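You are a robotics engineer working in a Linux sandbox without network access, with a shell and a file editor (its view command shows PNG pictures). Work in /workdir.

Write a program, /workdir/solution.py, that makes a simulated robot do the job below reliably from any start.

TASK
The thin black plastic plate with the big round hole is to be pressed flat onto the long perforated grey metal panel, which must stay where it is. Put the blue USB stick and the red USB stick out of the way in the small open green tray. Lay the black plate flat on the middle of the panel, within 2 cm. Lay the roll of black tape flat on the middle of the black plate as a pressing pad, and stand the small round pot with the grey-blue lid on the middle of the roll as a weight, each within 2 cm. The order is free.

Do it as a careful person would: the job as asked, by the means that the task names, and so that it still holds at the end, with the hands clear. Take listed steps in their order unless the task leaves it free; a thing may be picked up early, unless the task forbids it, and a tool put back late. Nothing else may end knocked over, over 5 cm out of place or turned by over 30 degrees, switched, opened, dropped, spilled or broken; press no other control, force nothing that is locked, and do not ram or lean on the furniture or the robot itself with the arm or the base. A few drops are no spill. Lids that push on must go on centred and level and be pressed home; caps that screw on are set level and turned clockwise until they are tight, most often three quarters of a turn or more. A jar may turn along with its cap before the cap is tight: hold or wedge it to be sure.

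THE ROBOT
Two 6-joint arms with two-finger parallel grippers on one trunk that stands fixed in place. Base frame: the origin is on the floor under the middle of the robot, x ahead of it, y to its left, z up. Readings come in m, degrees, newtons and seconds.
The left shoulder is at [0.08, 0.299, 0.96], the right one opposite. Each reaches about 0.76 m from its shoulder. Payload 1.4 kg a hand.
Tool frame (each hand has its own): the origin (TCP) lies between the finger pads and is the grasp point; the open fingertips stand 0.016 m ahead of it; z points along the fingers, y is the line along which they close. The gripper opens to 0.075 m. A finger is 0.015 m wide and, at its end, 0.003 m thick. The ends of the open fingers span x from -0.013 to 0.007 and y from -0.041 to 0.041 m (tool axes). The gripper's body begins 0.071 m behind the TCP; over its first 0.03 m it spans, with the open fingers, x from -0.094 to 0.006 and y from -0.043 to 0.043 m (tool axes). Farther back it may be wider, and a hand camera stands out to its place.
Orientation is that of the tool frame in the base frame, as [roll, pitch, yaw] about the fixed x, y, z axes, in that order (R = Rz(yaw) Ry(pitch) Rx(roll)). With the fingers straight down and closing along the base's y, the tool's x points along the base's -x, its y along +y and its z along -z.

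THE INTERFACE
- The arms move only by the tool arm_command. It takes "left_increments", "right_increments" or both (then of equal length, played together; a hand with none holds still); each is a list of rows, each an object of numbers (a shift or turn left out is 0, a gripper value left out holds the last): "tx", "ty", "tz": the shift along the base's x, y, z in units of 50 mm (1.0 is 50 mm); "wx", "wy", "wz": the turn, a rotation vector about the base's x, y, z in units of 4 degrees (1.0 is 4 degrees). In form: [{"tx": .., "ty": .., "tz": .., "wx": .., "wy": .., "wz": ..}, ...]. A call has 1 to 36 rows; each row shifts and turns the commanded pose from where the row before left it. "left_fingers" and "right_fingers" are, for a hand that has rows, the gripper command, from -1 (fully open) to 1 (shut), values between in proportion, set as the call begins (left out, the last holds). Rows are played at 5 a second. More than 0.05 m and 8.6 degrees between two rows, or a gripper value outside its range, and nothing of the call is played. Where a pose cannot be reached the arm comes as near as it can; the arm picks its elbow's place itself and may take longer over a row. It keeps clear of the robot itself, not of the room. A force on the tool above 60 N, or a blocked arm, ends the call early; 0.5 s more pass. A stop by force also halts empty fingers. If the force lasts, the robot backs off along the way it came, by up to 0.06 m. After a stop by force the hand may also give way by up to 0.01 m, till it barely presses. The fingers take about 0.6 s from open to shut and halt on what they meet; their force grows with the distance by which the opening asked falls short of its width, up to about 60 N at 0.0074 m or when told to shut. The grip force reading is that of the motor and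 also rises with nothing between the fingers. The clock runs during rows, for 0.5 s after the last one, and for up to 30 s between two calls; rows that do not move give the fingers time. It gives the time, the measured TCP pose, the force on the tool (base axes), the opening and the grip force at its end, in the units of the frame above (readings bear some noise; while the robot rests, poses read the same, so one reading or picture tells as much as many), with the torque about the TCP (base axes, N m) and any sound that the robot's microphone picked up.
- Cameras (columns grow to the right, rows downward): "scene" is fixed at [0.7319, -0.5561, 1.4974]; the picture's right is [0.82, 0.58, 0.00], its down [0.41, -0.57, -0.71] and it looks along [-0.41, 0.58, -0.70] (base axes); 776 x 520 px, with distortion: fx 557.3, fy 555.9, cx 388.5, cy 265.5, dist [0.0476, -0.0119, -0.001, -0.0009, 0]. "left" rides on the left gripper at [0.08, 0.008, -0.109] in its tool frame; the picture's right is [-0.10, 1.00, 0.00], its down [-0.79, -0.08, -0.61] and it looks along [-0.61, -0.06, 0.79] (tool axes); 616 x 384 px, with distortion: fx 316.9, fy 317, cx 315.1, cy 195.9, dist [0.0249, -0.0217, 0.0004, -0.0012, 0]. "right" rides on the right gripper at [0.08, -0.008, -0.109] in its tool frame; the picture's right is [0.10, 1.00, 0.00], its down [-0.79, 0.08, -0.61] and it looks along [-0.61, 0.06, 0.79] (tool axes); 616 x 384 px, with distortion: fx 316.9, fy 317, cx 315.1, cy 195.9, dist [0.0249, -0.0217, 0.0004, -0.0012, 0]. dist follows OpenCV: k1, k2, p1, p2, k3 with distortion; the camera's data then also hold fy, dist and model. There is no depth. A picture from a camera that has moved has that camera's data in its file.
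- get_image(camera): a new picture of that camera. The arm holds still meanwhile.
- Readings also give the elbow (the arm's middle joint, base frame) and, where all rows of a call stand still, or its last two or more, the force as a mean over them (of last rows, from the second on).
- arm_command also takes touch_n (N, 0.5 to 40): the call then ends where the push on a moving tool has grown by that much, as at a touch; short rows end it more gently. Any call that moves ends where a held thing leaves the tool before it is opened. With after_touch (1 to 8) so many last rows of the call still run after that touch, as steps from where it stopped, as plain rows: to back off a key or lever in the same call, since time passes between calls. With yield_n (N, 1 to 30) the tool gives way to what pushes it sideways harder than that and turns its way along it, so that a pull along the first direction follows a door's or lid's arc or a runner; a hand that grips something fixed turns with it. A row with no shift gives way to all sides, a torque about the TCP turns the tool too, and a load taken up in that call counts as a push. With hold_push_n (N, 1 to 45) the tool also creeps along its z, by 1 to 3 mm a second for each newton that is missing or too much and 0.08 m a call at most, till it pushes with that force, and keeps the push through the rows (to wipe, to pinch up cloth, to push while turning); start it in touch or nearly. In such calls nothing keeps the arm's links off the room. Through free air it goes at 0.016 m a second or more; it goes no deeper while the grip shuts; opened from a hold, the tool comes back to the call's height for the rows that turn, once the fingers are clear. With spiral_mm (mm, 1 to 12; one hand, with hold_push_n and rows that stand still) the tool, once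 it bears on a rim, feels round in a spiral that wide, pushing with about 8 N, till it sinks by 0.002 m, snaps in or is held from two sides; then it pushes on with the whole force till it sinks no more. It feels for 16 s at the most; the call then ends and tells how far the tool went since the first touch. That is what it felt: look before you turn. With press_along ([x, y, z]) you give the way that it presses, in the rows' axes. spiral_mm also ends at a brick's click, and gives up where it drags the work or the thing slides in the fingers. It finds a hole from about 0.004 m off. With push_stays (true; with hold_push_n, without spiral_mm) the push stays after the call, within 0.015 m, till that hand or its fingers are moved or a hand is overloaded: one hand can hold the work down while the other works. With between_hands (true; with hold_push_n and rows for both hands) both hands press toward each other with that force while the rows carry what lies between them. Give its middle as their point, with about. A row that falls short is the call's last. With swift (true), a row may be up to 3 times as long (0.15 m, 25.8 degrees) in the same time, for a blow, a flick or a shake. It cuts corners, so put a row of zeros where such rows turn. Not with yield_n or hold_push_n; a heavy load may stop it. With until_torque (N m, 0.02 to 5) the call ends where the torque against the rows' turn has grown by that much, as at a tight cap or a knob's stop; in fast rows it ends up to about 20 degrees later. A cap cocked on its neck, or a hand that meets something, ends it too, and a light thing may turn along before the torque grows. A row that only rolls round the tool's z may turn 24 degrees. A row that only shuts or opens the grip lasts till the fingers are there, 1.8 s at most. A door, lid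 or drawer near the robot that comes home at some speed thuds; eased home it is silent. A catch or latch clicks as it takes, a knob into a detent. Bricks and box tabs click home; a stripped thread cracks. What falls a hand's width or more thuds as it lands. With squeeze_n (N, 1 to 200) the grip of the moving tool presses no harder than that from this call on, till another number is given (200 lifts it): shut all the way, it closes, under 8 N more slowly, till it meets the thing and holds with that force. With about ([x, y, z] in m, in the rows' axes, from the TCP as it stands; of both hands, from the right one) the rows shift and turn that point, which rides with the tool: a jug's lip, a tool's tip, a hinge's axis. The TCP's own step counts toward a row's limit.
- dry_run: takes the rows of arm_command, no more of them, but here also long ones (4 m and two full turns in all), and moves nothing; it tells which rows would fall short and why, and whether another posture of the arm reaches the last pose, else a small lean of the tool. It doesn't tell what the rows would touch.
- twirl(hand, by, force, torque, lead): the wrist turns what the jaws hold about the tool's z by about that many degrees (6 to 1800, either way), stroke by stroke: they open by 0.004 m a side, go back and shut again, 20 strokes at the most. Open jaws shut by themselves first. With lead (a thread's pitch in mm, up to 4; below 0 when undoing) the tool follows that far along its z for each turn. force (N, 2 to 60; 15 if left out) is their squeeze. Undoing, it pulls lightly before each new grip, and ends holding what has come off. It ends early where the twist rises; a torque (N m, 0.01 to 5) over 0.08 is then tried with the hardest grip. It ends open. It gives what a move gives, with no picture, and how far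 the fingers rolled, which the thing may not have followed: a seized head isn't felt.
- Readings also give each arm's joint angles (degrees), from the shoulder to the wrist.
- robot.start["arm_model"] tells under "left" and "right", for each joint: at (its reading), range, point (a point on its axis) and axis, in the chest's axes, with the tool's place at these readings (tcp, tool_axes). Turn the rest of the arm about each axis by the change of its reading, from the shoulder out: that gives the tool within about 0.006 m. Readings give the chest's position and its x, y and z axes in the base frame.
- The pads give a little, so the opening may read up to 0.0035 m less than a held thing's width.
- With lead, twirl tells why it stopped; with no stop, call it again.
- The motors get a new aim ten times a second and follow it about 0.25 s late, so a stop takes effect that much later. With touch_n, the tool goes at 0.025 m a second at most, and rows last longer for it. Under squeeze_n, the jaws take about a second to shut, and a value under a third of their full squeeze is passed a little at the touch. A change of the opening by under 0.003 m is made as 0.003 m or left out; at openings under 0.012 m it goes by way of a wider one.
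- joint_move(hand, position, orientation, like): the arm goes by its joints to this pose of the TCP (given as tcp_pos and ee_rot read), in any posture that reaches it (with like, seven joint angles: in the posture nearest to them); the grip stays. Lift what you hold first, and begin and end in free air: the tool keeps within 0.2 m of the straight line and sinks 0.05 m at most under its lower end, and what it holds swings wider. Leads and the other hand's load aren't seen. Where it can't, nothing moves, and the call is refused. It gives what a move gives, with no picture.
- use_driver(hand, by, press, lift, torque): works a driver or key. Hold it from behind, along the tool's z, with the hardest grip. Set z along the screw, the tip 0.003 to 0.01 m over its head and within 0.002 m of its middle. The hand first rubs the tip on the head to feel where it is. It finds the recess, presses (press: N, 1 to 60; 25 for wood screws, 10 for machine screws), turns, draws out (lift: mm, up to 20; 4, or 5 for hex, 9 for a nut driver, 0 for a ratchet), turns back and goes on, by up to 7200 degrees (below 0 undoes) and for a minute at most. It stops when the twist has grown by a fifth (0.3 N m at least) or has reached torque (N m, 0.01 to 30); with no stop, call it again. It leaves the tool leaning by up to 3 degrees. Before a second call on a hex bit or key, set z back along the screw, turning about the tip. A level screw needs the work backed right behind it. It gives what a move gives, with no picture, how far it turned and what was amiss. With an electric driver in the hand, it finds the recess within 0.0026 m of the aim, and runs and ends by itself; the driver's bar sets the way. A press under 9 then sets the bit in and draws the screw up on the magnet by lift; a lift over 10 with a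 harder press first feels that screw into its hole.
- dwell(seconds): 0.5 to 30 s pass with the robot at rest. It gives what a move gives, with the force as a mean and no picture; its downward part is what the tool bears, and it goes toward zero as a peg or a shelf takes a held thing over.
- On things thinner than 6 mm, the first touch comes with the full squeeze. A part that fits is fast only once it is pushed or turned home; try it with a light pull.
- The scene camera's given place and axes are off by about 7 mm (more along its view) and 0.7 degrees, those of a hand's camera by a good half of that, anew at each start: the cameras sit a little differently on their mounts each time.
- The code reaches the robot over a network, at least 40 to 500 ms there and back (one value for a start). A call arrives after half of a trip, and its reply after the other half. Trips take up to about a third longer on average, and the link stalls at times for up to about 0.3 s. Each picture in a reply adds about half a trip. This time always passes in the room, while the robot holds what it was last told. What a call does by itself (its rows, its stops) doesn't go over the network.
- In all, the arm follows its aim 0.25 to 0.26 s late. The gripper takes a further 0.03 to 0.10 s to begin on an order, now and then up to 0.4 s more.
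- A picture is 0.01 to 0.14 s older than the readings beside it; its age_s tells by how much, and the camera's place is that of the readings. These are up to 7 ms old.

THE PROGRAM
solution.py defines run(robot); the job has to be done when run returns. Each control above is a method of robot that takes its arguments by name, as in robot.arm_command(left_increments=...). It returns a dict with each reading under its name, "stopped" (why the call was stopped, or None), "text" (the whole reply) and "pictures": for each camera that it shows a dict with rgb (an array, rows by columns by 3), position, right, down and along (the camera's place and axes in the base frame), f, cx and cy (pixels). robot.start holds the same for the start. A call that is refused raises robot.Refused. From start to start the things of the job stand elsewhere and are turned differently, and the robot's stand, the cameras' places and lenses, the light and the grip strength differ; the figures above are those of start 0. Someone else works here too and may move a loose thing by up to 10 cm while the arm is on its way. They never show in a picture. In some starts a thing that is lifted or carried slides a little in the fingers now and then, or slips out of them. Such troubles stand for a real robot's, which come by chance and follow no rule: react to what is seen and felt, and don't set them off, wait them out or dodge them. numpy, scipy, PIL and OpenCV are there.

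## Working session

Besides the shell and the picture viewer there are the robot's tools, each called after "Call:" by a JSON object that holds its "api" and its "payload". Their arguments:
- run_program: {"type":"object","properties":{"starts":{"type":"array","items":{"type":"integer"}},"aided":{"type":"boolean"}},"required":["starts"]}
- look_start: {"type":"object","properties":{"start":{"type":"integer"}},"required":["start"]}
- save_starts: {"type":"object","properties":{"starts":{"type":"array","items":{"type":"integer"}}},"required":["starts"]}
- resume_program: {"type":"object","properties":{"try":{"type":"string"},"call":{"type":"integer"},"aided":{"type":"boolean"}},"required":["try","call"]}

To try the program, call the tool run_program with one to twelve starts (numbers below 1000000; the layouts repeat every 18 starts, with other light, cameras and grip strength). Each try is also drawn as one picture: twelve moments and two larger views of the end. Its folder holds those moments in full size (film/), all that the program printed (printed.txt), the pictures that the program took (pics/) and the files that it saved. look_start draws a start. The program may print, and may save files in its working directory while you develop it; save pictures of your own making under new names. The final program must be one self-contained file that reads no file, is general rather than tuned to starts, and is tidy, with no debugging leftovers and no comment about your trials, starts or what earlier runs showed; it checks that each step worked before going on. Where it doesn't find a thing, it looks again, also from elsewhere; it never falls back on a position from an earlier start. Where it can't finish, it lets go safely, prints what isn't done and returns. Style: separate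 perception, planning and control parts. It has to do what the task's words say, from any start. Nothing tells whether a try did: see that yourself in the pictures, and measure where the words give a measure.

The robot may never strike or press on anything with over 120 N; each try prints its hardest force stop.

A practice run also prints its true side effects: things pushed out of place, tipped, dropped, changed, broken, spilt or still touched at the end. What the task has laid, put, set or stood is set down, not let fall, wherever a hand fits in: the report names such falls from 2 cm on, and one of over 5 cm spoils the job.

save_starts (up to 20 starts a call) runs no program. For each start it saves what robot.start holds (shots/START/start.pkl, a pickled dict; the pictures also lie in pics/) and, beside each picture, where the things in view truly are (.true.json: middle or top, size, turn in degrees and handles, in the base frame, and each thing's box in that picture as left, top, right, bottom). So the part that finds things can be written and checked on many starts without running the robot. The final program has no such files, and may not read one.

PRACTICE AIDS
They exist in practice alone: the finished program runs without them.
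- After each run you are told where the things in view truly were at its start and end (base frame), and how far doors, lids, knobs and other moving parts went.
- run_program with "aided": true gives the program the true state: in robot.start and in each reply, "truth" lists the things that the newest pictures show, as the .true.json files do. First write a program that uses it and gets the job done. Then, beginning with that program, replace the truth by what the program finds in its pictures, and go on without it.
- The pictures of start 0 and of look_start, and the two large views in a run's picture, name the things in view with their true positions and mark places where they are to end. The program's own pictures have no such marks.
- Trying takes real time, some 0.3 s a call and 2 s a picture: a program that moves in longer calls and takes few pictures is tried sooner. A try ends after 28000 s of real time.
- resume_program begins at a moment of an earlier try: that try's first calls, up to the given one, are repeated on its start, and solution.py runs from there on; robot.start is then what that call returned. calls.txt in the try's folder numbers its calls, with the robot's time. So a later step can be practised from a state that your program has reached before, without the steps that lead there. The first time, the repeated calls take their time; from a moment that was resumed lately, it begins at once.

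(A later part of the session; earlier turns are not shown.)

Call:
{"api": "run_program", "payload": {"starts": [16,17,19,20,21,22,23,24,25,26,27,28], "aided": true}}

```text
start 16: the program ran to its end; ended at 385 s after 210 calls; force stops 0; side effects: none; picture: runs/014_start16/film.png
truly, at the start (base frame, m): usb stick middle [0.504, 0.168, 0.734], turned 96.0 degrees; green sorting tray top [0.559, 0.343, 0.729], turned -78.0 degrees; usb stick middle [0.41, 0.199, 0.734], turned 95.0 degrees; black fan cover middle [0.331, 0.316, 0.729], turned 95.0 degrees; keyboard backing plate middle [0.447, 0.052, 0.728], turned 95.0 degrees; insulating tape middle [0.541, -0.224, 0.737], turned -55.0 degrees; thermal paste pot middle [0.489, -0.316, 0.74], turned 95.0 degrees; broken white clip middle [0.453, -0.072, 0.731], turned 106.0 degrees; green sorting tray middle [0.559, 0.343, 0.742], turned -78.0 degrees; paste spreader middle [0.373, 0.487, 0.73], turned 170.0 degrees; paste pot lid middle [0.489, -0.316, 0.754], turned 95.0 degrees; black brush middle [0.364, 0.597, 0.734], turned 177.0 degrees; alcohol spray trigger middle [0.54, 0.623, 0.908], turned to -0.0 degrees (shut 0.0, open 20.0)
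truly, at the end (base frame, m): usb stick middle [0.554, 0.33, 0.736], turned 130.0 degrees; green sorting tray top [0.558, 0.343, 0.729], turned -79.0 degrees; usb stick middle [0.552, 0.364, 0.736], turned 155.0 degrees; black fan cover middle [0.453, 0.051, 0.731], turned 96.0 degrees; keyboard backing plate middle [0.447, 0.052, 0.728], turned 95.0 degrees; insulating tape middle [0.459, 0.057, 0.743], turned -39.0 degrees; thermal paste pot middle [0.46, 0.056, 0.765], turned 115.0 degrees; paste spreader middle [0.373, 0.487, 0.73], turned 170.0 degrees; green sorting tray middle [0.558, 0.343, 0.742], turned -79.0 degrees; paste pot lid middle [0.46, 0.056, 0.779], turned 115.0 degrees; alcohol spray trigger middle [0.54, 0.623, 0.908], turned to -0.0 degrees (shut 0.0, open 20.0); black brush middle [0.364, 0.597, 0.734], turned 177.0 degrees; white connector middle [0.69, -0.281, 0.925], turned 175.0 degrees; alcohol spray middle [0.57, 0.626, 0.84], turned 5.0 degrees; power jack lead middle [0.742, -0.349, 0.923]
truly, parts that move: alcohol spray trigger turns from 0 (shut) to 20 (open) degrees: -0 at the start, -0 to -0 on the way, -0 at the end; laptop lid turns from 0 (shut) to 125 (open) degrees: -0 at the start, -0 to -0 on the way, -0 at the end; top middle drawer unit drawer slides from 0 (shut) to 455 (open) mm: 0 at the start, 0 to 0 on the way, 0 at the end; middle middle drawer unit drawer slides from 0 (shut) to 455 (open) mm: 0 at the start, 0 to 0 on the way, 0 at the end
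The red USB stick is in its place.
A step failed: the blue USB stick is no longer under the hand.
The blue USB stick is in its place.
The black plate is in its place.
The tape roll is in its place.
The pot is in its place.
The job is done.

start 17: the program ran to its end; ended at 449 s after 224 calls; force stops 0; side effects: none; picture: runs/014_start17/film.png
truly, at the start (base frame, m): usb stick middle [0.554, 0.207, 0.732], turned 92.0 degrees; green sorting tray top [0.576, 0.43, 0.727], turned -70.0 degrees; usb stick middle [0.462, 0.244, 0.733], turned 92.0 degrees; black fan cover middle [0.391, 0.368, 0.728], turned 92.0 degrees; keyboard backing plate middle [0.49, 0.095, 0.727], turned 92.0 degrees; insulating tape middle [0.589, -0.197, 0.736], turned 120.0 degrees; thermal paste pot middle [0.509, -0.275, 0.739], turned 92.0 degrees; broken white clip middle [0.488, -0.03, 0.73], turned 102.0 degrees; paste spreader middle [0.443, 0.534, 0.729], turned 167.0 degrees; green sorting tray middle [0.576, 0.43, 0.741], turned -70.0 degrees; paste pot lid middle [0.509, -0.275, 0.753], turned 92.0 degrees; black brush middle [0.441, 0.643, 0.733], turned 174.0 degrees
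truly, at the end (base frame, m): usb stick middle [0.568, 0.422, 0.735], turned 145.0 degrees; green sorting tray top [0.575, 0.43, 0.727], turned -69.0 degrees; usb stick middle [0.566, 0.448, 0.735], turned 163.0 degrees; black fan cover middle [0.494, 0.09, 0.73], turned 92.0 degrees; keyboard backing plate middle [0.491, 0.094, 0.727], turned 92.0 degrees; insulating tape middle [0.494, 0.091, 0.742], turned 162.0 degrees; thermal paste pot middle [0.491, 0.089, 0.764], turned 131.0 degrees; paste spreader middle [0.443, 0.534, 0.729], turned 167.0 degrees; paste pot lid middle [0.491, 0.089, 0.778], turned 131.0 degrees; green sorting tray middle [0.575, 0.43, 0.741], turned -69.0 degrees; black brush middle [0.441, 0.643, 0.733], turned 174.0 degrees; white connector middle [0.737, -0.234, 0.924], turned 127.0 degrees
truly, parts that move: laptop lid turns from 0 (shut) to 125 (open) degrees: -0 at the start, -0 to -0 on the way, -0 at the end; top middle drawer unit drawer slides from 0 (shut) to 455 (open) mm: 0 at the start, 0 to 0 on the way, 0 at the end; spray bottle trigger turns from 0 (shut) to 20 (open) degrees: -0 at the start, -0 to -0 on the way, -0 at the end
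The red USB stick is in its place.
A step failed: the fingers missed the blue USB stick.
The blue USB stick is in its place.
The black plate is in its place.
The tape roll is in its place.
The pot is in its place.
The job is done.

start 19: the program ran to its end; ended at 360 s after 197 calls; force stops 0; side effects: none; picture: runs/014_start19/film.png
truly, at the start (base frame, m): usb stick middle [0.503, 0.108, 0.718], turned 86.0 degrees; green sorting tray top [0.597, 0.351, 0.714], turned 130.0 degrees; usb stick middle [0.415, 0.154, 0.719], turned 86.0 degrees; black fan cover middle [0.428, 0.329, 0.714], turned 86.0 degrees; keyboard backing plate middle [0.428, 0.003, 0.713], turned 86.0 degrees; insulating tape middle [0.464, -0.252, 0.722], turned 111.0 degrees; thermal paste pot middle [0.41, -0.366, 0.725], turned 86.0 degrees; paste spreader middle [0.425, 0.444, 0.715], turned 161.0 degrees; broken white clip middle [0.414, -0.121, 0.716], turned 96.0 degrees; green sorting tray middle [0.597, 0.351, 0.727], turned 130.0 degrees; black brush middle [0.434, 0.554, 0.719], turned 168.0 degrees; alcohol spray trigger middle [0.612, 0.552, 0.892], turned to -0.0 degrees (shut 0.0, open 20.0); paste pot lid middle [0.41, -0.366, 0.739], turned 86.0 degrees
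truly, at the end (base frame, m): usb stick middle [0.6, 0.338, 0.721], turned 161.0 degrees; green sorting tray top [0.597, 0.35, 0.714], turned 130.0 degrees; usb stick middle [0.583, 0.366, 0.721], turned -179.0 degrees; black fan cover middle [0.434, -0.003, 0.716], turned 86.0 degrees; keyboard backing plate middle [0.428, 0.003, 0.713], turned 86.0 degrees; insulating tape middle [0.433, -0.001, 0.728], turned -163.0 degrees; thermal paste pot middle [0.437, 0.003, 0.75], turned 98.0 degrees; white connector middle [0.612, -0.365, 0.91], turned 155.0 degrees; paste spreader middle [0.425, 0.444, 0.715], turned 161.0 degrees; power jack lead middle [0.654, -0.441, 0.908]; black brush middle [0.434, 0.554, 0.719], turned 168.0 degrees; alcohol spray trigger middle [0.612, 0.552, 0.892], turned to -0.0 degrees (shut 0.0, open 20.0); green sorting tray middle [0.597, 0.35, 0.727], turned 130.0 degrees; power jack middle [0.652, -0.528, 0.892], turned 97.0 degrees; paste pot lid middle [0.437, 0.003, 0.764], turned 98.0 degrees; purple lid middle [0.659, -0.574, 0.881], turned 83.0 degrees
truly, parts that move: alcohol spray trigger turns from 0 (shut) to 20 (open) degrees: -0 at the start, -0 to -0 on the way, -0 at the end; laptop lid turns from 0 (shut) to 125 (open) degrees: -0 at the start, -0 to -0 on the way, -0 at the end; top middle drawer unit drawer slides from 0 (shut) to 455 (open) mm: 0 at the start, 0 to 0 on the way, 0 at the end; spray bottle trigger turns from 0 (shut) to 20 (open) degrees: -0 at the start, -0 to -0 on the way, -0 at the end
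The red USB stick is in its place.
The blue USB stick is in its place.
The black plate is in its place.
The tape roll is in its place.
The pot is in its place.
The job is done.

start 20: the program ran to its end; ended at 398 s after 212 calls; force stops 0; side effects: none; picture: runs/014_start20/film.png
truly, at the start (base frame, m): usb stick middle [0.53, 0.146, 0.717], turned 85.0 degrees; green sorting tray top [0.674, 0.295, 0.712], turned -125.0 degrees; usb stick middle [0.443, 0.193, 0.717], turned 85.0 degrees; black fan cover middle [0.437, 0.394, 0.712], turned 85.0 degrees; keyboard backing plate middle [0.453, 0.041, 0.711], turned 85.0 degrees; insulating tape middle [0.519, -0.21, 0.72], turned 172.0 degrees; thermal paste pot middle [0.428, -0.327, 0.723], turned 85.0 degrees; broken white clip middle [0.437, -0.082, 0.714], turned 95.0 degrees; paste pot lid middle [0.428, -0.327, 0.737], turned 85.0 degrees; paste spreader middle [0.458, 0.483, 0.713], turned 160.0 degrees
truly, at the end (base frame, m): usb stick middle [0.677, 0.306, 0.719], turned -166.0 degrees; green sorting tray top [0.666, 0.298, 0.712], turned -124.0 degrees; usb stick middle [0.652, 0.277, 0.719], turned 176.0 degrees; black fan cover middle [0.463, 0.038, 0.714], turned 85.0 degrees; keyboard backing plate middle [0.456, 0.04, 0.711], turned 85.0 degrees; insulating tape middle [0.467, 0.041, 0.726], turned -174.0 degrees; thermal paste pot middle [0.472, 0.045, 0.748], turned 106.0 degrees; paste spreader middle [0.458, 0.483, 0.713], turned 160.0 degrees; white connector middle [0.68, -0.34, 0.909], turned 171.0 degrees; paste pot lid middle [0.472, 0.045, 0.762], turned 106.0 degrees; power jack lead middle [0.695, -0.415, 0.908]; black brush middle [0.469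, 0.592, 0.717], turned 167.0 degrees; alcohol spray trigger middle [0.647, 0.587, 0.891], turned to -0.0 degrees (shut 0.0, open 20.0); purple lid middle [0.673, -0.54, 0.879], turned 82.0 degrees
truly, parts that move: laptop lid turns from 0 (shut) to 125 (open) degrees: -0 at the start, -0 to -0 on the way, -0 at the end; top middle drawer unit drawer slides from 0 (shut) to 455 (open) mm: 0 at the start, 0 to 0 on the way, 0 at the end; alcohol spray trigger turns from 0 (shut) to 20 (open) degrees: -0 at the start, -0 to -0 on the way, -0 at the end
The red USB stick is in its place.
The blue USB stick is in its place.
The black plate is in its place.
The tape roll is in its place.
The pot is in its place.
The job is done.

start 21: the program ran to its end; ended at 455 s after 278 calls; force stops 0; side effects: none; picture: runs/014_start21/film.png
truly, at the start (base frame, m): usb stick middle [0.528, 0.144, 0.734], turned 90.0 degrees; green sorting tray top [0.666, 0.38, 0.729], turned 108.0 degrees; usb stick middle [0.437, 0.185, 0.734], turned 89.0 degrees; black fan cover middle [0.479, 0.326, 0.73], turned 89.0 degrees; keyboard backing plate middle [0.459, 0.034, 0.729], turned 89.0 degrees; insulating tape middle [0.486, -0.188, 0.737], turned -129.0 degrees; thermal paste pot middle [0.462, -0.336, 0.741], turned 89.0 degrees; paste spreader middle [0.43, 0.475, 0.731], turned 164.0 degrees; black brush middle [0.433, 0.585, 0.735], turned 171.0 degrees; green sorting tray middle [0.666, 0.38, 0.743], turned 108.0 degrees; alcohol spray trigger middle [0.611, 0.593, 0.908], turned to -0.0 degrees (shut 0.0, open 20.0); paste pot lid middle [0.462, -0.336, 0.754], turned 89.0 degrees; alcohol spray middle [0.641, 0.593, 0.84], turned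 -1.0 degrees
truly, at the end (base frame, m): usb stick middle [0.667, 0.369, 0.736], turned 156.0 degrees; green sorting tray top [0.665, 0.376, 0.729], turned 110.0 degrees; usb stick middle [0.656, 0.402, 0.736], turned 177.0 degrees; black fan cover middle [0.463, 0.03, 0.732], turned 89.0 degrees; keyboard backing plate middle [0.459, 0.034, 0.729], turned 89.0 degrees; insulating tape middle [0.461, 0.031, 0.743], turned -40.0 degrees; thermal paste pot middle [0.466, 0.036, 0.766], turned 120.0 degrees; paste spreader middle [0.43, 0.475, 0.731], turned 164.0 degrees; white connector middle [0.659, -0.309, 0.926], turned 129.0 degrees; black brush middle [0.433, 0.585, 0.735], turned 171.0 degrees; paste pot lid middle [0.466, 0.036, 0.779], turned 120.0 degrees; power jack lead middle [0.69, -0.395, 0.924]; alcohol spray trigger middle [0.611, 0.593, 0.908], turned to -0.0 degrees (shut 0.0, open 20.0)
truly, parts that move: alcohol spray trigger turns from 0 (shut) to 20 (open) degrees: -0 at the start, -0 to -0 on the way, -0 at the end; laptop lid turns from 0 (shut) to 125 (open) degrees: -0 at the start, -0 to -0 on the way, -0 at the end; top middle drawer unit drawer slides from 0 (shut) to 455 (open) mm: 0 at the start, 0 to 0 on the way, 0 at the end
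The red USB stick is in its place.
The blue USB stick is in its place.
The black plate is in its place.
The tape roll is in its place.
The pot is not yet in its place.
The tape roll is in its place.
The pot is in its place.
The job is done.

start 22: the program ran to its end; ended at 355 s after 202 calls; force stops 0; side effects: none; picture: runs/014_start22/film.png
truly, at the start (base frame, m): usb stick middle [0.545, 0.184, 0.73], turned 94.0 degrees; green sorting tray top [0.595, 0.37, 0.725], turned 4.0 degrees; usb stick middle [0.451, 0.217, 0.73], turned 94.0 degrees; black fan cover middle [0.411, 0.329, 0.725], turned 94.0 degrees; keyboard backing plate middle [0.486, 0.069, 0.724], turned 94.0 degrees; insulating tape middle [0.437, -0.187, 0.733], turned -43.0 degrees; thermal paste pot middle [0.52, -0.299, 0.736], turned 94.0 degrees; paste pot lid middle [0.52, -0.299, 0.75], turned 94.0 degrees; paste spreader middle [0.419, 0.505, 0.726], turned 169.0 degrees
truly, at the end (base frame, m): usb stick middle [0.605, 0.363, 0.732], turned -146.0 degrees; green sorting tray top [0.595, 0.37, 0.725], turned 4.0 degrees; usb stick middle [0.574, 0.37, 0.732], turned -126.0 degrees; black fan cover middle [0.496, 0.063, 0.727], turned 95.0 degrees; keyboard backing plate middle [0.486, 0.068, 0.724], turned 94.0 degrees; insulating tape middle [0.503, 0.073, 0.739], turned -25.0 degrees; thermal paste pot middle [0.5, 0.073, 0.761], turned 133.0 degrees; paste spreader middle [0.419, 0.505, 0.726], turned 169.0 degrees; paste pot lid middle [0.5, 0.073, 0.775], turned 133.0 degrees; green sorting tray middle [0.595, 0.37, 0.738], turned 4.0 degrees; black brush middle [0.412, 0.615, 0.73], turned 176.0 degrees; alcohol spray trigger middle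 [0.589, 0.638, 0.904], turned to -0.0 degrees (shut 0.0, open 20.0)
truly, parts that move: laptop lid turns from 0 (shut) to 125 (open) degrees: -0 at the start, -0 to -0 on the way, -0 at the end; top middle drawer unit drawer slides from 0 (shut) to 455 (open) mm: 0 at the start, 0 to 0 on the way, 0 at the end; alcohol spray trigger turns from 0 (shut) to 20 (open) degrees: -0 at the start, -0 to -0 on the way, -0 at the end
The red USB stick is in its place.
The blue USB stick is in its place.
The black plate is in its place.
The tape roll is in its place.
The pot is in its place.
The job is done.

start 23: the program ran to its end; ended at 346 s after 203 calls; force stops 0; side effects: none; picture: runs/014_start23/film.png
truly, at the start (base frame, m): usb stick middle [0.526, 0.166, 0.723], turned 89.0 degrees; green sorting tray top [0.525, 0.346, 0.718], turned -100.0 degrees; usb stick middle [0.436, 0.209, 0.723], turned 88.0 degrees; black fan cover middle [0.375, 0.348, 0.719], turned 88.0 degrees; keyboard backing plate middle [0.455, 0.058, 0.718], turned 88.0 degrees; insulating tape middle [0.385, -0.199, 0.726], turned -123.0 degrees; thermal paste pot middle [0.451, -0.312, 0.73], turned 88.0 degrees; green sorting tray middle [0.525, 0.346, 0.732], turned -100.0 degrees; broken white clip middle [0.445, -0.066, 0.72], turned 99.0 degrees; paste spreader middle [0.435, 0.499, 0.72], turned 163.0 degrees; black brush middle [0.439, 0.609, 0.724], turned 170.0 degrees; paste pot lid middle [0.451, -0.312, 0.743], turned 88.0 degrees; alcohol spray trigger middle [0.618, 0.614, 0.897], turned to -0.0 degrees (shut 0.0, open 20.0); alcohol spray middle [0.648, 0.613, 0.829], turned -2.0 degrees
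truly, at the end (base frame, m): usb stick middle [0.532, 0.368, 0.725], turned -161.0 degrees; green sorting tray top [0.531, 0.346, 0.718], turned -101.0 degrees; usb stick middle [0.527, 0.333, 0.725], turned -153.0 degrees; black fan cover middle [0.463, 0.059, 0.721], turned 86.0 degrees; keyboard backing plate middle [0.457, 0.056, 0.718], turned 88.0 degrees; insulating tape middle [0.465, 0.062, 0.732], turned -109.0 degrees; thermal paste pot middle [0.466, 0.063, 0.755], turned 117.0 degrees; paste spreader middle [0.435, 0.499, 0.72], turned 163.0 degrees; green sorting tray middle [0.531, 0.346, 0.732], turned -101.0 degrees; paste pot lid middle [0.466, 0.063, 0.768], turned 117.0 degrees; white connector middle [0.677, -0.303, 0.915], turned 159.0 degrees; power jack lead middle [0.711, -0.379, 0.913]; black brush middle [0.439, 0.609, 0.724], turned 170.0 degrees
truly, parts that move: alcohol spray trigger turns from 0 (shut) to 20 (open) degrees: -0 at the start, -0 to -0 on the way, -0 at the end; laptop lid turns from 0 (shut) to 125 (open) degrees: -0 at the start, -0 to -0 on the way, -0 at the end; top middle drawer unit drawer slides from 0 (shut) to 455 (open) mm: 0 at the start, 0 to 0 on the way, 0 at the end
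The red USB stick is in its place.
The blue USB stick is in its place.
The black plate is in its place.
The tape roll is in its place.
The pot is in its place.
The job is done.

start 24: the program ran to its end; ended at 367 s after 201 calls; force stops 0; side effects: none; picture: runs/014_start24/film.png
truly, at the start (base frame, m): usb stick middle [0.579, 0.185, 0.727], turned 94.0 degrees; green sorting tray top [0.63, 0.411, 0.722], turned -4.0 degrees; usb stick middle [0.485, 0.219, 0.727], turned 94.0 degrees; black fan cover middle [0.41, 0.309, 0.723], turned 94.0 degrees; keyboard backing plate middle [0.518, 0.071, 0.722], turned 94.0 degrees; insulating tape middle [0.584, -0.206, 0.73], turned -59.0 degrees; thermal paste pot middle [0.549, -0.298, 0.734], turned 94.0 degrees; paste spreader middle [0.456, 0.508, 0.724], turned 169.0 degrees; broken white clip middle [0.521, -0.054, 0.724], turned 104.0 degrees; green sorting tray middle [0.63, 0.411, 0.736], turned -4.0 degrees; paste pot lid middle [0.549, -0.298, 0.747], turned 94.0 degrees
truly, at the end (base frame, m): usb stick middle [0.643, 0.406, 0.729], turned -161.0 degrees; green sorting tray top [0.631, 0.412, 0.722], turned -4.0 degrees; usb stick middle [0.611, 0.415, 0.729], turned -136.0 degrees; black fan cover middle [0.525, 0.067, 0.725], turned 94.0 degrees; keyboard backing plate middle [0.519, 0.07, 0.722], turned 94.0 degrees; insulating tape middle [0.525, 0.069, 0.736], turned -34.0 degrees; thermal paste pot middle [0.523, 0.069, 0.759], turned 143.0 degrees; paste spreader middle [0.456, 0.508, 0.724], turned 169.0 degrees; paste pot lid middle [0.523, 0.069, 0.772], turned 143.0 degrees; black brush middle [0.451, 0.618, 0.728], turned 176.0 degrees; green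 sorting tray middle [0.631, 0.412, 0.736], turned -4.0 degrees
truly, parts that move: laptop lid turns from 0 (shut) to 125 (open) degrees: -0 at the start, -0 to -0 on the way, -0 at the end; top middle drawer unit drawer slides from 0 (shut) to 455 (open) mm: 0 at the start, 0 to 0 on the way, 0 at the end; alcohol spray trigger turns from 0 (shut) to 20 (open) degrees: -0 at the start, -0 to -0 on the way, -0 at the end; bench scale tare button slides from 0 (shut) to 2 (open) mm: -0 at the start, -0 to -0 on the way, -0 at the end; middle middle drawer unit drawer slides from 0 (shut) to 455 (open) mm: 0 at the start, 0 to 0 on the way, 0 at the end; spray bottle trigger turns from 0 (shut) to 20 (open) degrees: -0 at the start, -0 to -0 on the way, -0 at the end
The red USB stick is in its place.
The blue USB stick is in its place.
The black plate is in its place.
The tape roll is in its place.
The pot is in its place.
The job is done.

start 25: the program ran to its end; ended at 363 s after 196 calls; force stops 0; side effects: none; picture: runs/014_start25/film.png
truly, at the start (base frame, m): usb stick middle [0.566, 0.195, 0.723], turned 93.0 degrees; green sorting tray top [0.636, 0.43, 0.718], turned -54.0 degrees; usb stick middle [0.473, 0.23, 0.724], turned 93.0 degrees; black fan cover middle [0.481, 0.365, 0.719], turned 93.0 degrees; keyboard backing plate middle [0.504, 0.081, 0.718], turned 93.0 degrees; insulating tape middle [0.579, -0.131, 0.727], turned -4.0 degrees; thermal paste pot middle [0.53, -0.288, 0.73], turned 93.0 degrees; paste spreader middle [0.447, 0.519, 0.72], turned 168.0 degrees; paste pot lid middle [0.53, -0.288, 0.744], turned 93.0 degrees
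truly, at the end (base frame, m): usb stick middle [0.633, 0.421, 0.726], turned 155.0 degrees; green sorting tray top [0.636, 0.43, 0.718], turned -54.0 degrees; usb stick middle [0.625, 0.446, 0.726], turned 174.0 degrees; black fan cover middle [0.507, 0.076, 0.721], turned 93.0 degrees; keyboard backing plate middle [0.504, 0.081, 0.718], turned 93.0 degrees; insulating tape middle [0.503, 0.08, 0.733], turned 59.0 degrees; thermal paste pot middle [0.502, 0.085, 0.755], turned 132.0 degrees; paste spreader middle [0.447, 0.519, 0.72], turned 168.0 degrees; paste pot lid middle [0.502, 0.085, 0.769], turned 132.0 degrees; black brush middle [0.443, 0.629, 0.724], turned 175.0 degrees; green sorting tray middle [0.636, 0.43, 0.732], turned -54.0 degrees
truly, parts that move: laptop lid turns from 0 (shut) to 125 (open) degrees: -0 at the start, -0 to -0 on the way, -0 at the end; top middle drawer unit drawer slides from 0 (shut) to 455 (open) mm: 0 at the start, 0 to 0 on the way, 0 at the end; alcohol spray trigger turns from 0 (shut) to 20 (open) degrees: -0 at the start, -0 to -0 on the way, -0 at the end; bench scale tare button slides from 0 (shut) to 2 (open) mm: -0 at the start, -0 to -0 on the way, -0 at the end
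The red USB stick is in its place.
The blue USB stick is in its place.
The black plate is in its place.
The tape roll is in its place.
The pot is in its place.
The job is done.

start 26: the program ran to its end; ended at 364 s after 213 calls; force stops 0; side effects: none; picture: runs/014_start26/film.png
truly, at the start (base frame, m): usb stick middle [0.564, 0.195, 0.72], turned 93.0 degrees; green sorting tray top [0.649, 0.48, 0.715], turned 154.0 degrees; usb stick middle [0.472, 0.231, 0.72], turned 93.0 degrees; black fan cover middle [0.462, 0.42, 0.715], turned 93.0 degrees; keyboard backing plate middle [0.502, 0.081, 0.714], turned 93.0 degrees; insulating tape middle [0.474, -0.169, 0.723], turned 68.0 degrees; thermal paste pot middle [0.525, -0.288, 0.726], turned 93.0 degrees; broken white clip middle [0.501, -0.043, 0.717], turned 103.0 degrees; paste spreader middle [0.449, 0.52, 0.716], turned 168.0 degrees; paste pot lid middle [0.525, -0.288, 0.74], turned 93.0 degrees
truly, at the end (base frame, m): usb stick middle [0.66, 0.47, 0.722], turned -172.0 degrees; green sorting tray top [0.649, 0.478, 0.715], turned 155.0 degrees; usb stick middle [0.631, 0.489, 0.722], turned -150.0 degrees; black fan cover middle [0.512, 0.08, 0.717], turned 92.0 degrees; keyboard backing plate middle [0.502, 0.081, 0.714], turned 93.0 degrees; insulating tape middle [0.509, 0.08, 0.729], turned 112.0 degrees; thermal paste pot middle [0.509, 0.083, 0.751], turned 141.0 degrees; paste spreader middle [0.449, 0.52, 0.716], turned 168.0 degrees; paste pot lid middle [0.509, 0.083, 0.765], turned 141.0 degrees; black brush middle [0.445, 0.63, 0.72], turned 175.0 degrees; white connector middle [0.735, -0.262, 0.912], turned 172.0 degrees
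truly, parts that move: laptop lid turns from 0 (shut) to 125 (open) degrees: -0 at the start, -0 to -0 on the way, -0 at the end; top middle drawer unit drawer slides from 0 (shut) to 455 (open) mm: 0 at the start, 0 to 0 on the way, 0 at the end; alcohol spray trigger turns from 0 (shut) to 20 (open) degrees: -0 at the start, -0 to -0 on the way, -0 at the end; bench scale tare button slides from 0 (shut) to 2 (open) mm: -0 at the start, -0 to -0 on the way, -0 at the end; spray bottle trigger turns from 0 (shut) to 20 (open) degrees: -0 at the start, -0 to -0 on the way, -0 at the end
The red USB stick is in its place.
The blue USB stick is in its place.
The black plate is in its place.
The tape roll is in its place.
The pot is in its place.
The job is done.

start 27: the program ran to its end; ended at 422 s after 218 calls; force stops 0; side effects: none; picture: runs/014_start27/film.png
truly, at the start (base frame, m): usb stick middle [0.571, 0.084, 0.725], turned 88.0 degrees; green sorting tray top [0.652, 0.349, 0.721], turned 22.0 degrees; usb stick middle [0.482, 0.128, 0.726], turned 87.0 degrees; black fan cover middle [0.475, 0.287, 0.721], turned 87.0 degrees; keyboard backing plate middle [0.498, -0.023, 0.72], turned 87.0 degrees; insulating tape middle [0.538, -0.294, 0.729], turned 157.0 degrees; thermal paste pot middle [0.489, -0.393, 0.732], turned 87.0 degrees; paste spreader middle [0.485, 0.418, 0.722], turned 162.0 degrees; broken white clip middle [0.487, -0.147, 0.723], turned 98.0 degrees; green sorting tray middle [0.652, 0.349, 0.734], turned 22.0 degrees; black brush middle [0.491, 0.528, 0.726], turned 169.0 degrees
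truly, at the end (base frame, m): usb stick middle [0.655, 0.363, 0.728], turned 173.0 degrees; green sorting tray top [0.649, 0.351, 0.721], turned 24.0 degrees; usb stick middle [0.625, 0.346, 0.728], turned 150.0 degrees; black fan cover middle [0.505, -0.026, 0.723], turned 88.0 degrees; keyboard backing plate middle [0.499, -0.024, 0.72], turned 87.0 degrees; insulating tape middle [0.509, -0.023, 0.735], turned 155.0 degrees; thermal paste pot middle [0.512, -0.02, 0.757], turned 111.0 degrees; paste spreader middle [0.485, 0.418, 0.722], turned 162.0 degrees; black brush middle [0.491, 0.528, 0.726], turned 169.0 degrees; alcohol spray trigger middle [0.669, 0.53, 0.899], turned to -0.0 degrees (shut 0.0, open 20.0); paste pot lid middle [0.512, -0.02, 0.771], turned 111.0 degrees; green sorting tray middle [0.649, 0.351, 0.734], turned 24.0 degrees
truly, parts that move: laptop lid turns from 0 (shut) to 125 (open) degrees: -0 at the start, -0 to -0 on the way, -0 at the end; top middle drawer unit drawer slides from 0 (shut) to 455 (open) mm: 0 at the start, 0 to 0 on the way, 0 at the end; alcohol spray trigger turns from 0 (shut) to 20 (open) degrees: -0 at the start, -0 to -0 on the way, -0 at the end; bench scale tare button slides from 0 (shut) to 2 (open) mm: -0 at the start, -0 to -0 on the way, -0 at the end; spray bottle trigger turns from 0 (shut) to 20 (open) degrees: -0 at the start, -0 to -0 on the way, -0 at the end
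The red USB stick is in its place.
The blue USB stick is in its place.
The black plate is in its place.
The tape roll is in its place.
A step failed: the right arm was stopped: stopped in row 8 (right hand): the held thing left the tool; the commanded pose is now the measured one.
The pot is in its place.
The job is done.

start 28: the program ran to its end; ended at 375 s after 217 calls; force stops 0; side effects: none; picture: runs/014_start28/film.png
truly, at the start (base frame, m): usb stick middle [0.511, 0.194, 0.73], turned 96.0 degrees; green sorting tray top [0.522, 0.382, 0.725], turned -5.0 degrees; usb stick middle [0.416, 0.224, 0.73], turned 96.0 degrees; black fan cover middle [0.344, 0.396, 0.725], turned 96.0 degrees; keyboard backing plate middle [0.455, 0.077, 0.724], turned 96.0 degrees; insulating tape middle [0.408, -0.154, 0.733], turned 15.0 degrees; thermal paste pot middle [0.5, -0.29, 0.736], turned 96.0 degrees; green sorting tray middle [0.522, 0.382, 0.738], turned -5.0 degrees; paste spreader middle [0.376, 0.512, 0.726], turned 171.0 degrees; broken white clip middle [0.462, -0.047, 0.727], turned 106.0 degrees; black brush middle [0.366, 0.621, 0.73], turned 178.0 degrees; alcohol spray middle [0.572, 0.653, 0.836], turned 6.0 degrees; paste pot lid middle [0.5, -0.29, 0.75], turned 96.0 degrees
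truly, at the end (base frame, m): usb stick middle [0.533, 0.374, 0.732], turned -155.0 degrees; green sorting tray top [0.522, 0.382, 0.725], turned -5.0 degrees; usb stick middle [0.505, 0.385, 0.732], turned -135.0 degrees; black fan cover middle [0.465, 0.081, 0.727], turned 97.0 degrees; keyboard backing plate middle [0.462, 0.084, 0.724], turned 96.0 degrees; insulating tape middle [0.465, 0.08, 0.739], turned 42.0 degrees; thermal paste pot middle [0.469, 0.081, 0.761], turned 116.0 degrees; paste spreader middle [0.376, 0.512, 0.726], turned 171.0 degrees; green sorting tray middle [0.522, 0.382, 0.738], turned -5.0 degrees; paste pot lid middle [0.469, 0.081, 0.775], turned 116.0 degrees
truly, parts that move: laptop lid turns from 0 (shut) to 125 (open) degrees: -0 at the start, -0 to -0 on the way, -0 at the end; top middle drawer unit drawer slides from 0 (shut) to 455 (open) mm: 0 at the start, 0 to 0 on the way, 0 at the end; bench scale tare button slides from 0 (shut) to 2 (open) mm: -0 at the start, -0 to -0 on the way, -0 at the end; alcohol spray trigger turns from 0 (shut) to 20 (open) degrees: -0 at the start, -0 to -0 on the way, -0 at the end
The red USB stick is in its place.
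A step failed: the blue USB stick is no longer under the hand.
The blue USB stick is in its place.
The black plate is in its place.
The tape roll is in its place.
The pot is in its place.
The job is done.
```

```bash
cd /workdir; grep -h RESULT runs/014_*/log.txt | cut -c1-200; cut -c1-150 runs/014_start28/log.txt | sed -n '/GRASP red/,/GRASP tape/p'
```

```text
[210   385s] RESULT black plate [ 6. -1.  3.] mark 7 | tape roll [ 6.  6. 12.] | pot [ 1. -1. 22.] | sticks [12.  -6.4 -6. ] [-21.8  -1.9  -6. ] panel moved 0
[224   449s] RESULT black plate [ 3. -4.  3.] mark 6 | tape roll [ 0.  1. 12.] | pot [-3. -2. 22.] | sticks [ 5.  -9.4 -6. ] [-20.  -2.  -6.] panel moved 1
[197   360s] RESULT black plate [ 6. -6.  3.] mark 3 | tape roll [-1.  2. 12.] | pot [ 4.  4. 22.] | sticks [-11.1   5.4  -6. ] [21.3  0.4 -6. ] panel moved 0
[212   398s] RESULT black plate [ 7. -2.  3.] mark 8 | tape roll [ 4.  3. 12.] | pot [ 5.  4. 22.] | sticks [-12.8   4.6  -6. ] [25.2  0.1 -6. ] panel moved 3
[278   455s] RESULT black plate [ 4. -4.  3.] mark 5 | tape roll [-2.  1. 11.] | pot [ 5.  5. 23.] | sticks [-7.3  0.5 -7. ] [27.5 -0.4 -7. ] panel moved 0
[202   355s] RESULT black plate [10. -5.  3.] mark 5 | tape roll [ 7. 10. 12.] | pot [-3.  0. 22.] | sticks [ 9.5 -7.7 -6. ] [-20.9   1.5  -6. ] panel moved 1
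[203   346s] RESULT black plate [6. 3. 3.] mark 12 | tape roll [ 2.  3. 11.] | pot [ 1.  1. 23.] | sticks [-21.8  -3.2  -7. ] [13.5 -1.4 -7. ] panel moved 3
[201   367s] RESULT black plate [ 6. -3.  3.] mark 6 | tape roll [ 0.  2. 11.] | pot [-2.  0. 23.] | sticks [12.4 -5.1 -7. ] [-20.2   1.6  -7. ] panel moved 1
[196   363s] RESULT black plate [ 3. -5.  3.] mark 5 | tape roll [-4.  4. 12.] | pot [-1.  5. 22.] | sticks [ 5.5 -7.7 -6. ] [-19.4   0.5  -6. ] panel moved 0
[213   364s] RESULT black plate [10. -1.  3.] mark 8 | tape roll [-3.  0. 12.] | pot [ 0.  3. 22.] | sticks [-13.4   2.6  -6. ] [21.  -2.4 -6. ] panel moved 0
[218   422s] RESULT black plate [ 6. -2.  3.] mark 7 | tape roll [ 4.  3. 12.] | pot [ 3.  3. 22.] | sticks [10.4  8.5 -6. ] [-24.    5.2  -6. ] panel moved 1
[217   375s] RESULT black plate [ 3. -3.  3.] mark 7 | tape roll [ 0. -1. 12.] | pot [ 4.  1. 22.] | sticks [11.7 -7.  -6. ] [-17.2   1.5  -6. ] panel moved 10
[ 27    81s] GRASP red USB stick left yaw 278 pitch 20 roll 0 w 18 (395.0,224.0,728.0 98)
[ 31    97s]     confirm red USB stick (395.1,223.1,728.0 99) col 0.85 edge 0.86 vis 1.00 err [ 0.2 -0.5] yaw 1 tilt 0
[ 37   104s]     confirm red USB stick (395.4,224.6,728.0 99) col 0.86 edge 0.88 vis 1.00 err [0.5 1. ] yaw 1 tilt 0
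[ 47   114s]   touch True miss [ 2.8  1.3 -1.3] [-1.4, -1.0, 2.5]
[ 51   119s]   lift 1.6 [1.9 0.  3.3] calls 4
[ 52   122s]   grip 17.1 17.0 tip z 6.6
[ 52   122s]   release (476.5,387.7,730.0 -133) pitch 20 roll 0 gap 6
[ 55   130s]     confirm green tray (494.2,389.4,726.0 -3) col 0.91 edge 0.96 vis 0.80 err [-1.1  4.2] yaw 0 tilt 0
[ 55   130s]   release (476.2,390.3,730.0 -133) pitch 20 roll 0 gap 6
[ 65   142s]   touch True miss [2.4 0.7 2.5] [-1.9, 0.6, 2.2]
[ 65   142s]   let go, opening 17.1
[ 68   146s]     confirm green tray (494.0,387.1,726.0 -3) col 0.82 edge 1.01 vis 0.93 err [-1.3  2. ] yaw 0 tilt 0
[ 68   146s]     confirm red USB stick (478.0,389.9,730.0 -133) col 0.85 edge 0.93 vis 1.00 err [-0.2  2.3] yaw 0 tilt 0
The red USB stick is in its place.
[ 68   146s] GRASP blue USB stick left yaw 278 pitch 30 roll 0 w 18 (490.8,196.9,728.0 98)
[ 71   156s]     confirm blue USB stick (490.5,196.2,728.0 98) col 0.78 edge 0.83 vis 1.00 err [-0.3 -0.7] yaw 0 tilt 12
[ 77   163s]     confirm blue USB stick (505.4,168.1,726.0 109) col -0.00 edge 0.29 vis 0.69 err [-29.5  -1.3] yaw 18 tilt 0
[ 77   163s]     search blue USB stick (534.1,172.9,726.0 90) col 0.78 edge 0.87 vis 0.79 err [-0.7  3.5] yaw 1 tilt 0
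[ 77   163s]     search blue USB stick (641.4,26.4,726.0 -64) col 0.00 edge 0.86 vis 1.00 err [ 106.5 -143. ] yaw 155 tilt 0
A step failed: the blue USB stick is no longer under the hand.
[ 79   168s] GRASP blue USB stick left yaw 270 pitch 30 roll 0 w 18 (534.1,172.9,726.0 90)
[ 82   171s]     confirm blue USB stick (529.3,164.2,726.0 92) col 0.85 edge 0.94 vis 1.00 err [-5.5 -5.2] yaw 1 tilt 0
[ 88   179s]     confirm blue USB stick (532.9,168.3,726.0 91) col 0.82 edge 0.89 vis 0.99 err [-2.  -1.1] yaw 0 tilt 0
[ 96   188s]   touch True miss [5.3 1.4 0.4] [2.8, -0.3, 0.8]
[ 97   188s]   lift 1.5 [-0.9  0.   1.9] calls 1
[ 98   191s]   grip 17.1 16.9 tip z 6.3
[ 98   191s]   release (505.7,380.5,730.0 -153) pitch 30 roll 0 gap 2
[101   200s]     confirm green tray (494.2,388.2,726.0 -3) col 0.81 edge 0.93 vis 0.73 err [-1.1  3. ] yaw 0 tilt 0
[101   200s]   release (505.9,381.6,730.0 -153) pitch 30 roll 0 gap 2
[111   211s]   touch True miss [ 4.3 -0.3  2.1] [0.8, 0.4, 0.8]
[111   211s]   let go, opening 17.1
[114   216s]     confirm green tray (494.0,386.6,726.0 -3) col 0.74 edge 1.02 vis 0.91 err [-1.3  1.5] yaw 0 tilt 0
[114   216s]     confirm blue USB stick (508.1,380.0,730.0 -153) col 0.70 edge 0.92 vis 1.00 err [1.6 2.4] yaw 0 tilt 0
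The blue USB stick is in its place.
[114   216s] GRASP black plate left yaw 8 pitch 15 roll 0 w 20 (315.6,393.9,726.0 98)
[117   221s]     confirm black plate (315.6,398.8,726.0 98) col 0.85 edge 1.21 vis 0.99 err [-1.3  5.9] yaw 0 tilt 0
[123   228s]     confirm black plate (316.1,397.9,726.0 97) col 0.84 edge 1.14 vis 0.87 err [-0.9  4.9] yaw 1 tilt 0
[132   238s]   touch True miss [ 1.  -0.2  1.1] [0.4, 0.9, 0.6]
[133   241s]   grip 19.3 18.4 tip z 1.1
[133   241s]   release (442.6,74.0,728.0 98) pitch 15 roll 0 gap 128
[146   262s]   touch True miss [3.  0.2 0.3] [-1.8, 0.4, 1.8]
[146   262s]   let go, opening 19.0
[151   267s]   lift 1.5 [0.4 0.2 1.9] calls 5
[154   271s]     panel score 0.40 (438.8,77.7,728.0 98)
[154   271s]     confirm black plate (441.2,74.9,728.0 99) col 0.91 edge 1.19 vis 1.00 err [-0.9 -0.3] yaw 0 tilt 0
The black plate is in its place.
[154   271s] GRASP tape roll right yaw 350 pitch 35 roll 0 w 62 (401.1,-155.8,726.0 0)
```

```bash
cd /workdir; cut -c1-150 runs/014_start27/log.txt | sed -n '/GRASP pot/,/REVIEW/p'; echo;  cut -c1-150 runs/014_start21/log.txt | sed -n '/GRASP tape/,/REVIEW/p'; echo; cut -c1-150 runs/014_start17/log.txt | sed -n '/GRASP blue/,/GRASP black/p'
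```

```text
[166   323s] GRASP pot right yaw 0 pitch 35 roll 0 w 45 (501.4,-395.9,726.0 0)
[169   330s]     confirm pot (500.8,-398.9,726.0 0) col 0.84 edge 0.95 vis 1.00 err [-4.2 -3.5] yaw 0 tilt 0
[173   336s]     confirm pot (500.1,-396.5,726.0 0) col 0.84 edge 0.96 vis 1.00 err [-4.9 -1. ] yaw 0 tilt 0
[179   347s]   grip 45.2 16.3 tip z 4.9
[179   347s]   release (519.6,-23.8,751.0 10) pitch 35 roll 0 gap 0
[181   352s]    TEXT stopped in row 8 (right hand): the held thing left the tool; the commanded pose is now the measured one []
A step failed: the right arm was stopped: stopped in row 8 (right hand): the held thing left the tool; the commanded pose is now the measured one.
[183   357s] GRASP pot right yaw 0 pitch 35 roll 0 w 45 (511.4,-305.5,726.0 0)
[186   360s]     confirm pot (505.0,-323.9,726.0 0) col 0.91 edge 0.96 vis 1.00 err [-2.7 -1.5] yaw 0 tilt 0
[186   360s] GRASP pot right yaw 350 pitch 35 roll 0 w 45 (505.0,-323.9,726.0 0)
[188   363s]     confirm pot (505.6,-324.1,726.0 0) col 0.90 edge 0.96 vis 1.00 err [-2.1 -1.8] yaw 0 tilt 0
[191   367s]     confirm pot (505.0,-325.5,726.0 0) col 0.90 edge 0.94 vis 1.00 err [-2.7 -3.1] yaw 0 tilt 0
[198   380s]   grip 46.7 17.1 tip z 6.3
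[198   380s]   release (519.6,-23.8,751.0 20) pitch 35 roll 0 gap 0
[201   387s]     confirm tape roll (519.3,-22.4,732.0 0) col 0.97 edge 0.98 vis 1.00 err [0.8 2.7] yaw 0 tilt 0
[201   387s]   release (519.3,-22.4,751.0 20) pitch 35 roll 0 gap 0
[209   399s]   touch True miss [3.2 3.9 1. ] [-1.7, -2.2, 1.2]
[209   399s]   let go, opening 46.7
[212   405s]     confirm pot (523.5,-21.2,751.0 0) col 0.95 edge 1.01 vis 1.00 err [2.1 0.8] yaw 0 tilt 0
The pot is in its place.
[212   405s] REVIEW

[144   246s] GRASP tape roll right yaw 330 pitch 35 roll 0 w 62 (491.7,-186.2,734.0 0)
[147   254s]     confirm tape roll (495.1,-185.4,734.0 0) col 0.99 edge 1.13 vis 1.00 err [ 0.8 -0.7] yaw 0 tilt 0
[152   260s]     confirm tape roll (496.3,-185.5,734.0 0) col 0.99 edge 1.08 vis 1.00 err [ 2.1 -0.7] yaw 0 tilt 0
[160   270s]   grip 60.5 19.1 tip z 3.6
[160   270s]   release (470.5,32.8,740.0 89) pitch 35 roll 0 gap 0
[163   276s]     confirm black plate (470.0,42.9,736.0 90) col 0.56 edge 1.05 vis 0.84 err [-1.3  9.6] yaw 1 tilt 0
[163   276s]   release (470.0,42.9,740.0 90) pitch 35 roll 0 gap 0
[171   287s]   touch True miss [3.8 1.5 0.1] [2.4, 2.2, 0.0]
[171   287s]   let go, opening 60.5
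[174   291s]     confirm black plate (471.8,34.5,736.0 89) col 0.60 edge 0.76 vis 0.37 err [0.5 1.2] yaw 0 tilt 0
[174   291s]     search black plate (471.7,33.2,736.0 89) col 0.59 edge 0.74 vis 0.37 err [ 0.4 -0.1] yaw 0 tilt 0
[174   291s] LOCATE black plate
[177   300s]     confirm black plate (469.8,32.2,736.0 89) col 0.90 edge 1.23 vis 0.66 err [-1.5 -1.1] yaw 0 tilt 0
[177   300s]     confirm tape roll (470.2,41.2,740.0 0) col 0.95 edge 0.94 vis 1.00 err [1.  0.9] yaw 0 tilt 0
The tape roll is in its place.
[177   300s] GRASP pot right yaw 0 pitch 35 roll 0 w 45 (467.1,-334.7,734.0 0)
[181   309s]     confirm pot (471.0,-335.0,734.0 0) col 0.91 edge 0.96 vis 1.00 err [ 0.7 -2.3] yaw 0 tilt 0
[184   313s]     confirm pot (472.7,-332.5,734.0 0) col 0.95 edge 1.00 vis 1.00 err [2.5 0.2] yaw 0 tilt 0
[191   323s]   grip 45.1 19.6 tip z 5.5
[191   323s]   release (470.2,41.2,759.0 20) pitch 35 roll 0 gap 0
[194   330s]     confirm tape roll (470.6,44.0,740.0 0) col 0.98 edge 0.97 vis 1.00 err [1.4 3.7] yaw 0 tilt 0
[194   330s]   release (435.0,-87.6,736.0 0) pitch 35 roll 0 gap 30
[205   343s]   touch True miss [ 5.3  3.1 -1.4] [-0.2, -0.2, 0.3]
[205   343s]   let go, opening 45.1
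[208   348s]     confirm pot (435.0,-87.6,736.0 0) col 0.94 edge 0.85 vis 1.00 err [1.8 0.2] yaw 0 tilt 0
The pot is not yet in its place.
[208   348s] GRASP tape roll left yaw 310 pitch 20 roll 0 w 62 (470.6,44.0,740.0 0)
[212   357s]     confirm tape roll (468.0,39.0,740.0 0) col 0.95 edge 0.99 vis 1.00 err [-1.3 -1.2] yaw 0 tilt 0
[217   363s]     confirm tape roll (467.9,39.3,740.0 0) col 0.93 edge 0.99 vis 1.00 err [-1.4 -0.9] yaw 0 tilt 0
[223   371s]   grip 60.2 18.8 tip z 10.7
[223   371s]   release (469.8,32.2,740.0 -1) pitch 20 roll 0 gap 0
[227   376s]     confirm black plate (469.9,35.2,736.0 89) col 0.48 edge 0.75 vis 0.40 err [-1.4  1.9] yaw 0 tilt 0
[227   376s]     search black plate (691.8,138.4,734.0 81) col 0.61 edge 0.19 vis 0.34 err [220.6 105.1] yaw 8 tilt 0
[227   376s]     search black plate (497.4,62.7,736.0 177) col 0.44 edge 0.46 vis 0.26 err [26.1 29.5] yaw 88 tilt 0
[228   376s]     confirm black plate (475.2,31.6,736.0 94) col 0.13 edge 0.47 vis 0.63 err [ 3.9 -1.7] yaw 5 tilt 0
[228   376s]   release (469.8,32.2,740.0 -1) pitch 20 roll 0 gap 0
[238   390s]   touch True miss [ 1.9  0.7 -0.2] [-0.8, 0.2, 2.2]
[238   390s]   let go, opening 60.2
[241   394s]     confirm black plate (471.2,33.1,736.0 89) col 0.70 edge 1.21 vis 0.62 err [-0.  -0.2] yaw 0 tilt 0
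[241   394s]     confirm tape roll (469.4,34.8,740.0 0) col 0.94 edge 1.00 vis 1.00 err [0.2 0.6] yaw 0 tilt 0
The tape roll is in its place.
[241   394s] GRASP pot right yaw 10 pitch 20 roll 0 w 45 (435.0,-87.6,736.0 0)
[244   402s]     confirm pot (433.7,-87.7,736.0 0) col 0.93 edge 0.90 vis 1.00 err [ 0.5 -0. ] yaw 0 tilt 0
[247   406s]     confirm pot (434.9,-88.9,736.0 0) col 0.95 edge 0.89 vis 1.00 err [ 1.7 -1.2] yaw 0 tilt 0
[253   414s]   grip 46.2 19.7 tip z 6.5
[253   414s]   release (469.4,34.8,759.0 30) pitch 20 roll 0 gap 0
[256   419s]     confirm tape roll (470.3,36.3,740.0 0) col 0.94 edge 0.85 vis 1.00 err [1. 2.] yaw 0 tilt 0
[256   419s]   release (470.3,36.3,759.0 30) pitch 20 roll 0 gap 0
[257   420s]   lift 1.6 [1.2 0.6 5.2] calls 1
[269   434s]   touch True miss [ 4.5  5.6 -1.4] [-0.2, -0.5, 0.7]
[269   434s]   let go, opening 46.2
[272   438s]     confirm pot (474.1,40.6,759.0 0) col 0.92 edge 1.06 vis 1.00 err [-0.2  1.3] yaw 0 tilt 0
The pot is in its place.
[272   438s] REVIEW

[ 64   162s] GRASP blue USB stick left yaw 272 pitch 20 roll 0 w 18 (540.6,206.9,728.0 92)
[ 67   170s]     confirm blue USB stick (536.9,205.6,728.0 92) col 0.84 edge 0.92 vis 1.00 err [-4.4 -0.9] yaw 0 tilt 12
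[ 73   179s]     confirm blue USB stick (538.1,207.0,728.0 92) col 0.84 edge 0.76 vis 0.87 err [-3.3  0.5] yaw 0 tilt 12
[ 83   193s]   touch True miss [ 4.3 -0.5  0.8] [7.0, -1.3, 0.7]
[ 84   194s]   lift 1.7 [ 2.3 -0.5  8.1] calls 1
[ 85   198s]   grip 0.0 34.5 tip z 12.6
A step failed: the fingers missed the blue USB stick.
[ 87   202s] GRASP blue USB stick left yaw 272 pitch 25 roll 0 w 18 (538.1,207.0,728.0 92)
[ 90   206s]     confirm blue USB stick (548.3,207.3,726.0 93) col 0.84 edge 0.86 vis 1.00 err [-3.   0.8] yaw 1 tilt 0
[ 90   206s] GRASP blue USB stick left yaw 273 pitch 20 roll 0 w 18 (548.3,207.3,726.0 93)
[ 92   209s]     confirm blue USB stick (545.1,209.7,728.0 92) col 0.84 edge 0.90 vis 1.00 err [-6.2  3.2] yaw 0 tilt 0
[ 97   216s]     confirm blue USB stick (547.3,206.3,726.0 93) col 0.84 edge 0.88 vis 0.94 err [-4.1 -0.2] yaw 1 tilt 0
[107   230s]   touch True miss [ 5.2 -1.6  3.8] [0.0, 0.6, 2.2]
[108   232s]   lift 1.4 [-0.2 -0.5  1.1] calls 1
[109   235s]   grip 17.0 19.0 tip z 6.5
[109   235s]   release (559.4,421.1,730.0 140) pitch 20 roll 9 gap 2
[112   242s]     confirm green tray (559.9,434.7,726.0 110) col 0.79 edge 1.04 vis 0.67 err [-3.4  5.1] yaw 0 tilt 0
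[112   242s]   release (558.4,421.3,730.0 140) pitch 20 roll 9 gap 2
[114   246s]   lift 0.6 [2.3 0.3 1. ] calls 2
[124   260s]   touch True miss [1.6 0.7 2.1] [-5.9, -0.6, 4.5]
[124   260s]   let go, opening 17.0
[127   265s]     confirm green tray (560.3,433.5,726.0 111) col 0.73 edge 1.07 vis 0.83 err [-2.1  4. ] yaw 0 tilt 0
[127   265s]     confirm blue USB stick (553.3,426.0,730.0 144) col 0.83 edge 0.80 vis 1.00 err [-2.   4.5] yaw 1 tilt 0
The blue USB stick is in its place.
[127   265s] GRASP black plate left yaw 2 pitch 15 roll 0 w 20 (375.3,367.9,726.0 92)
```

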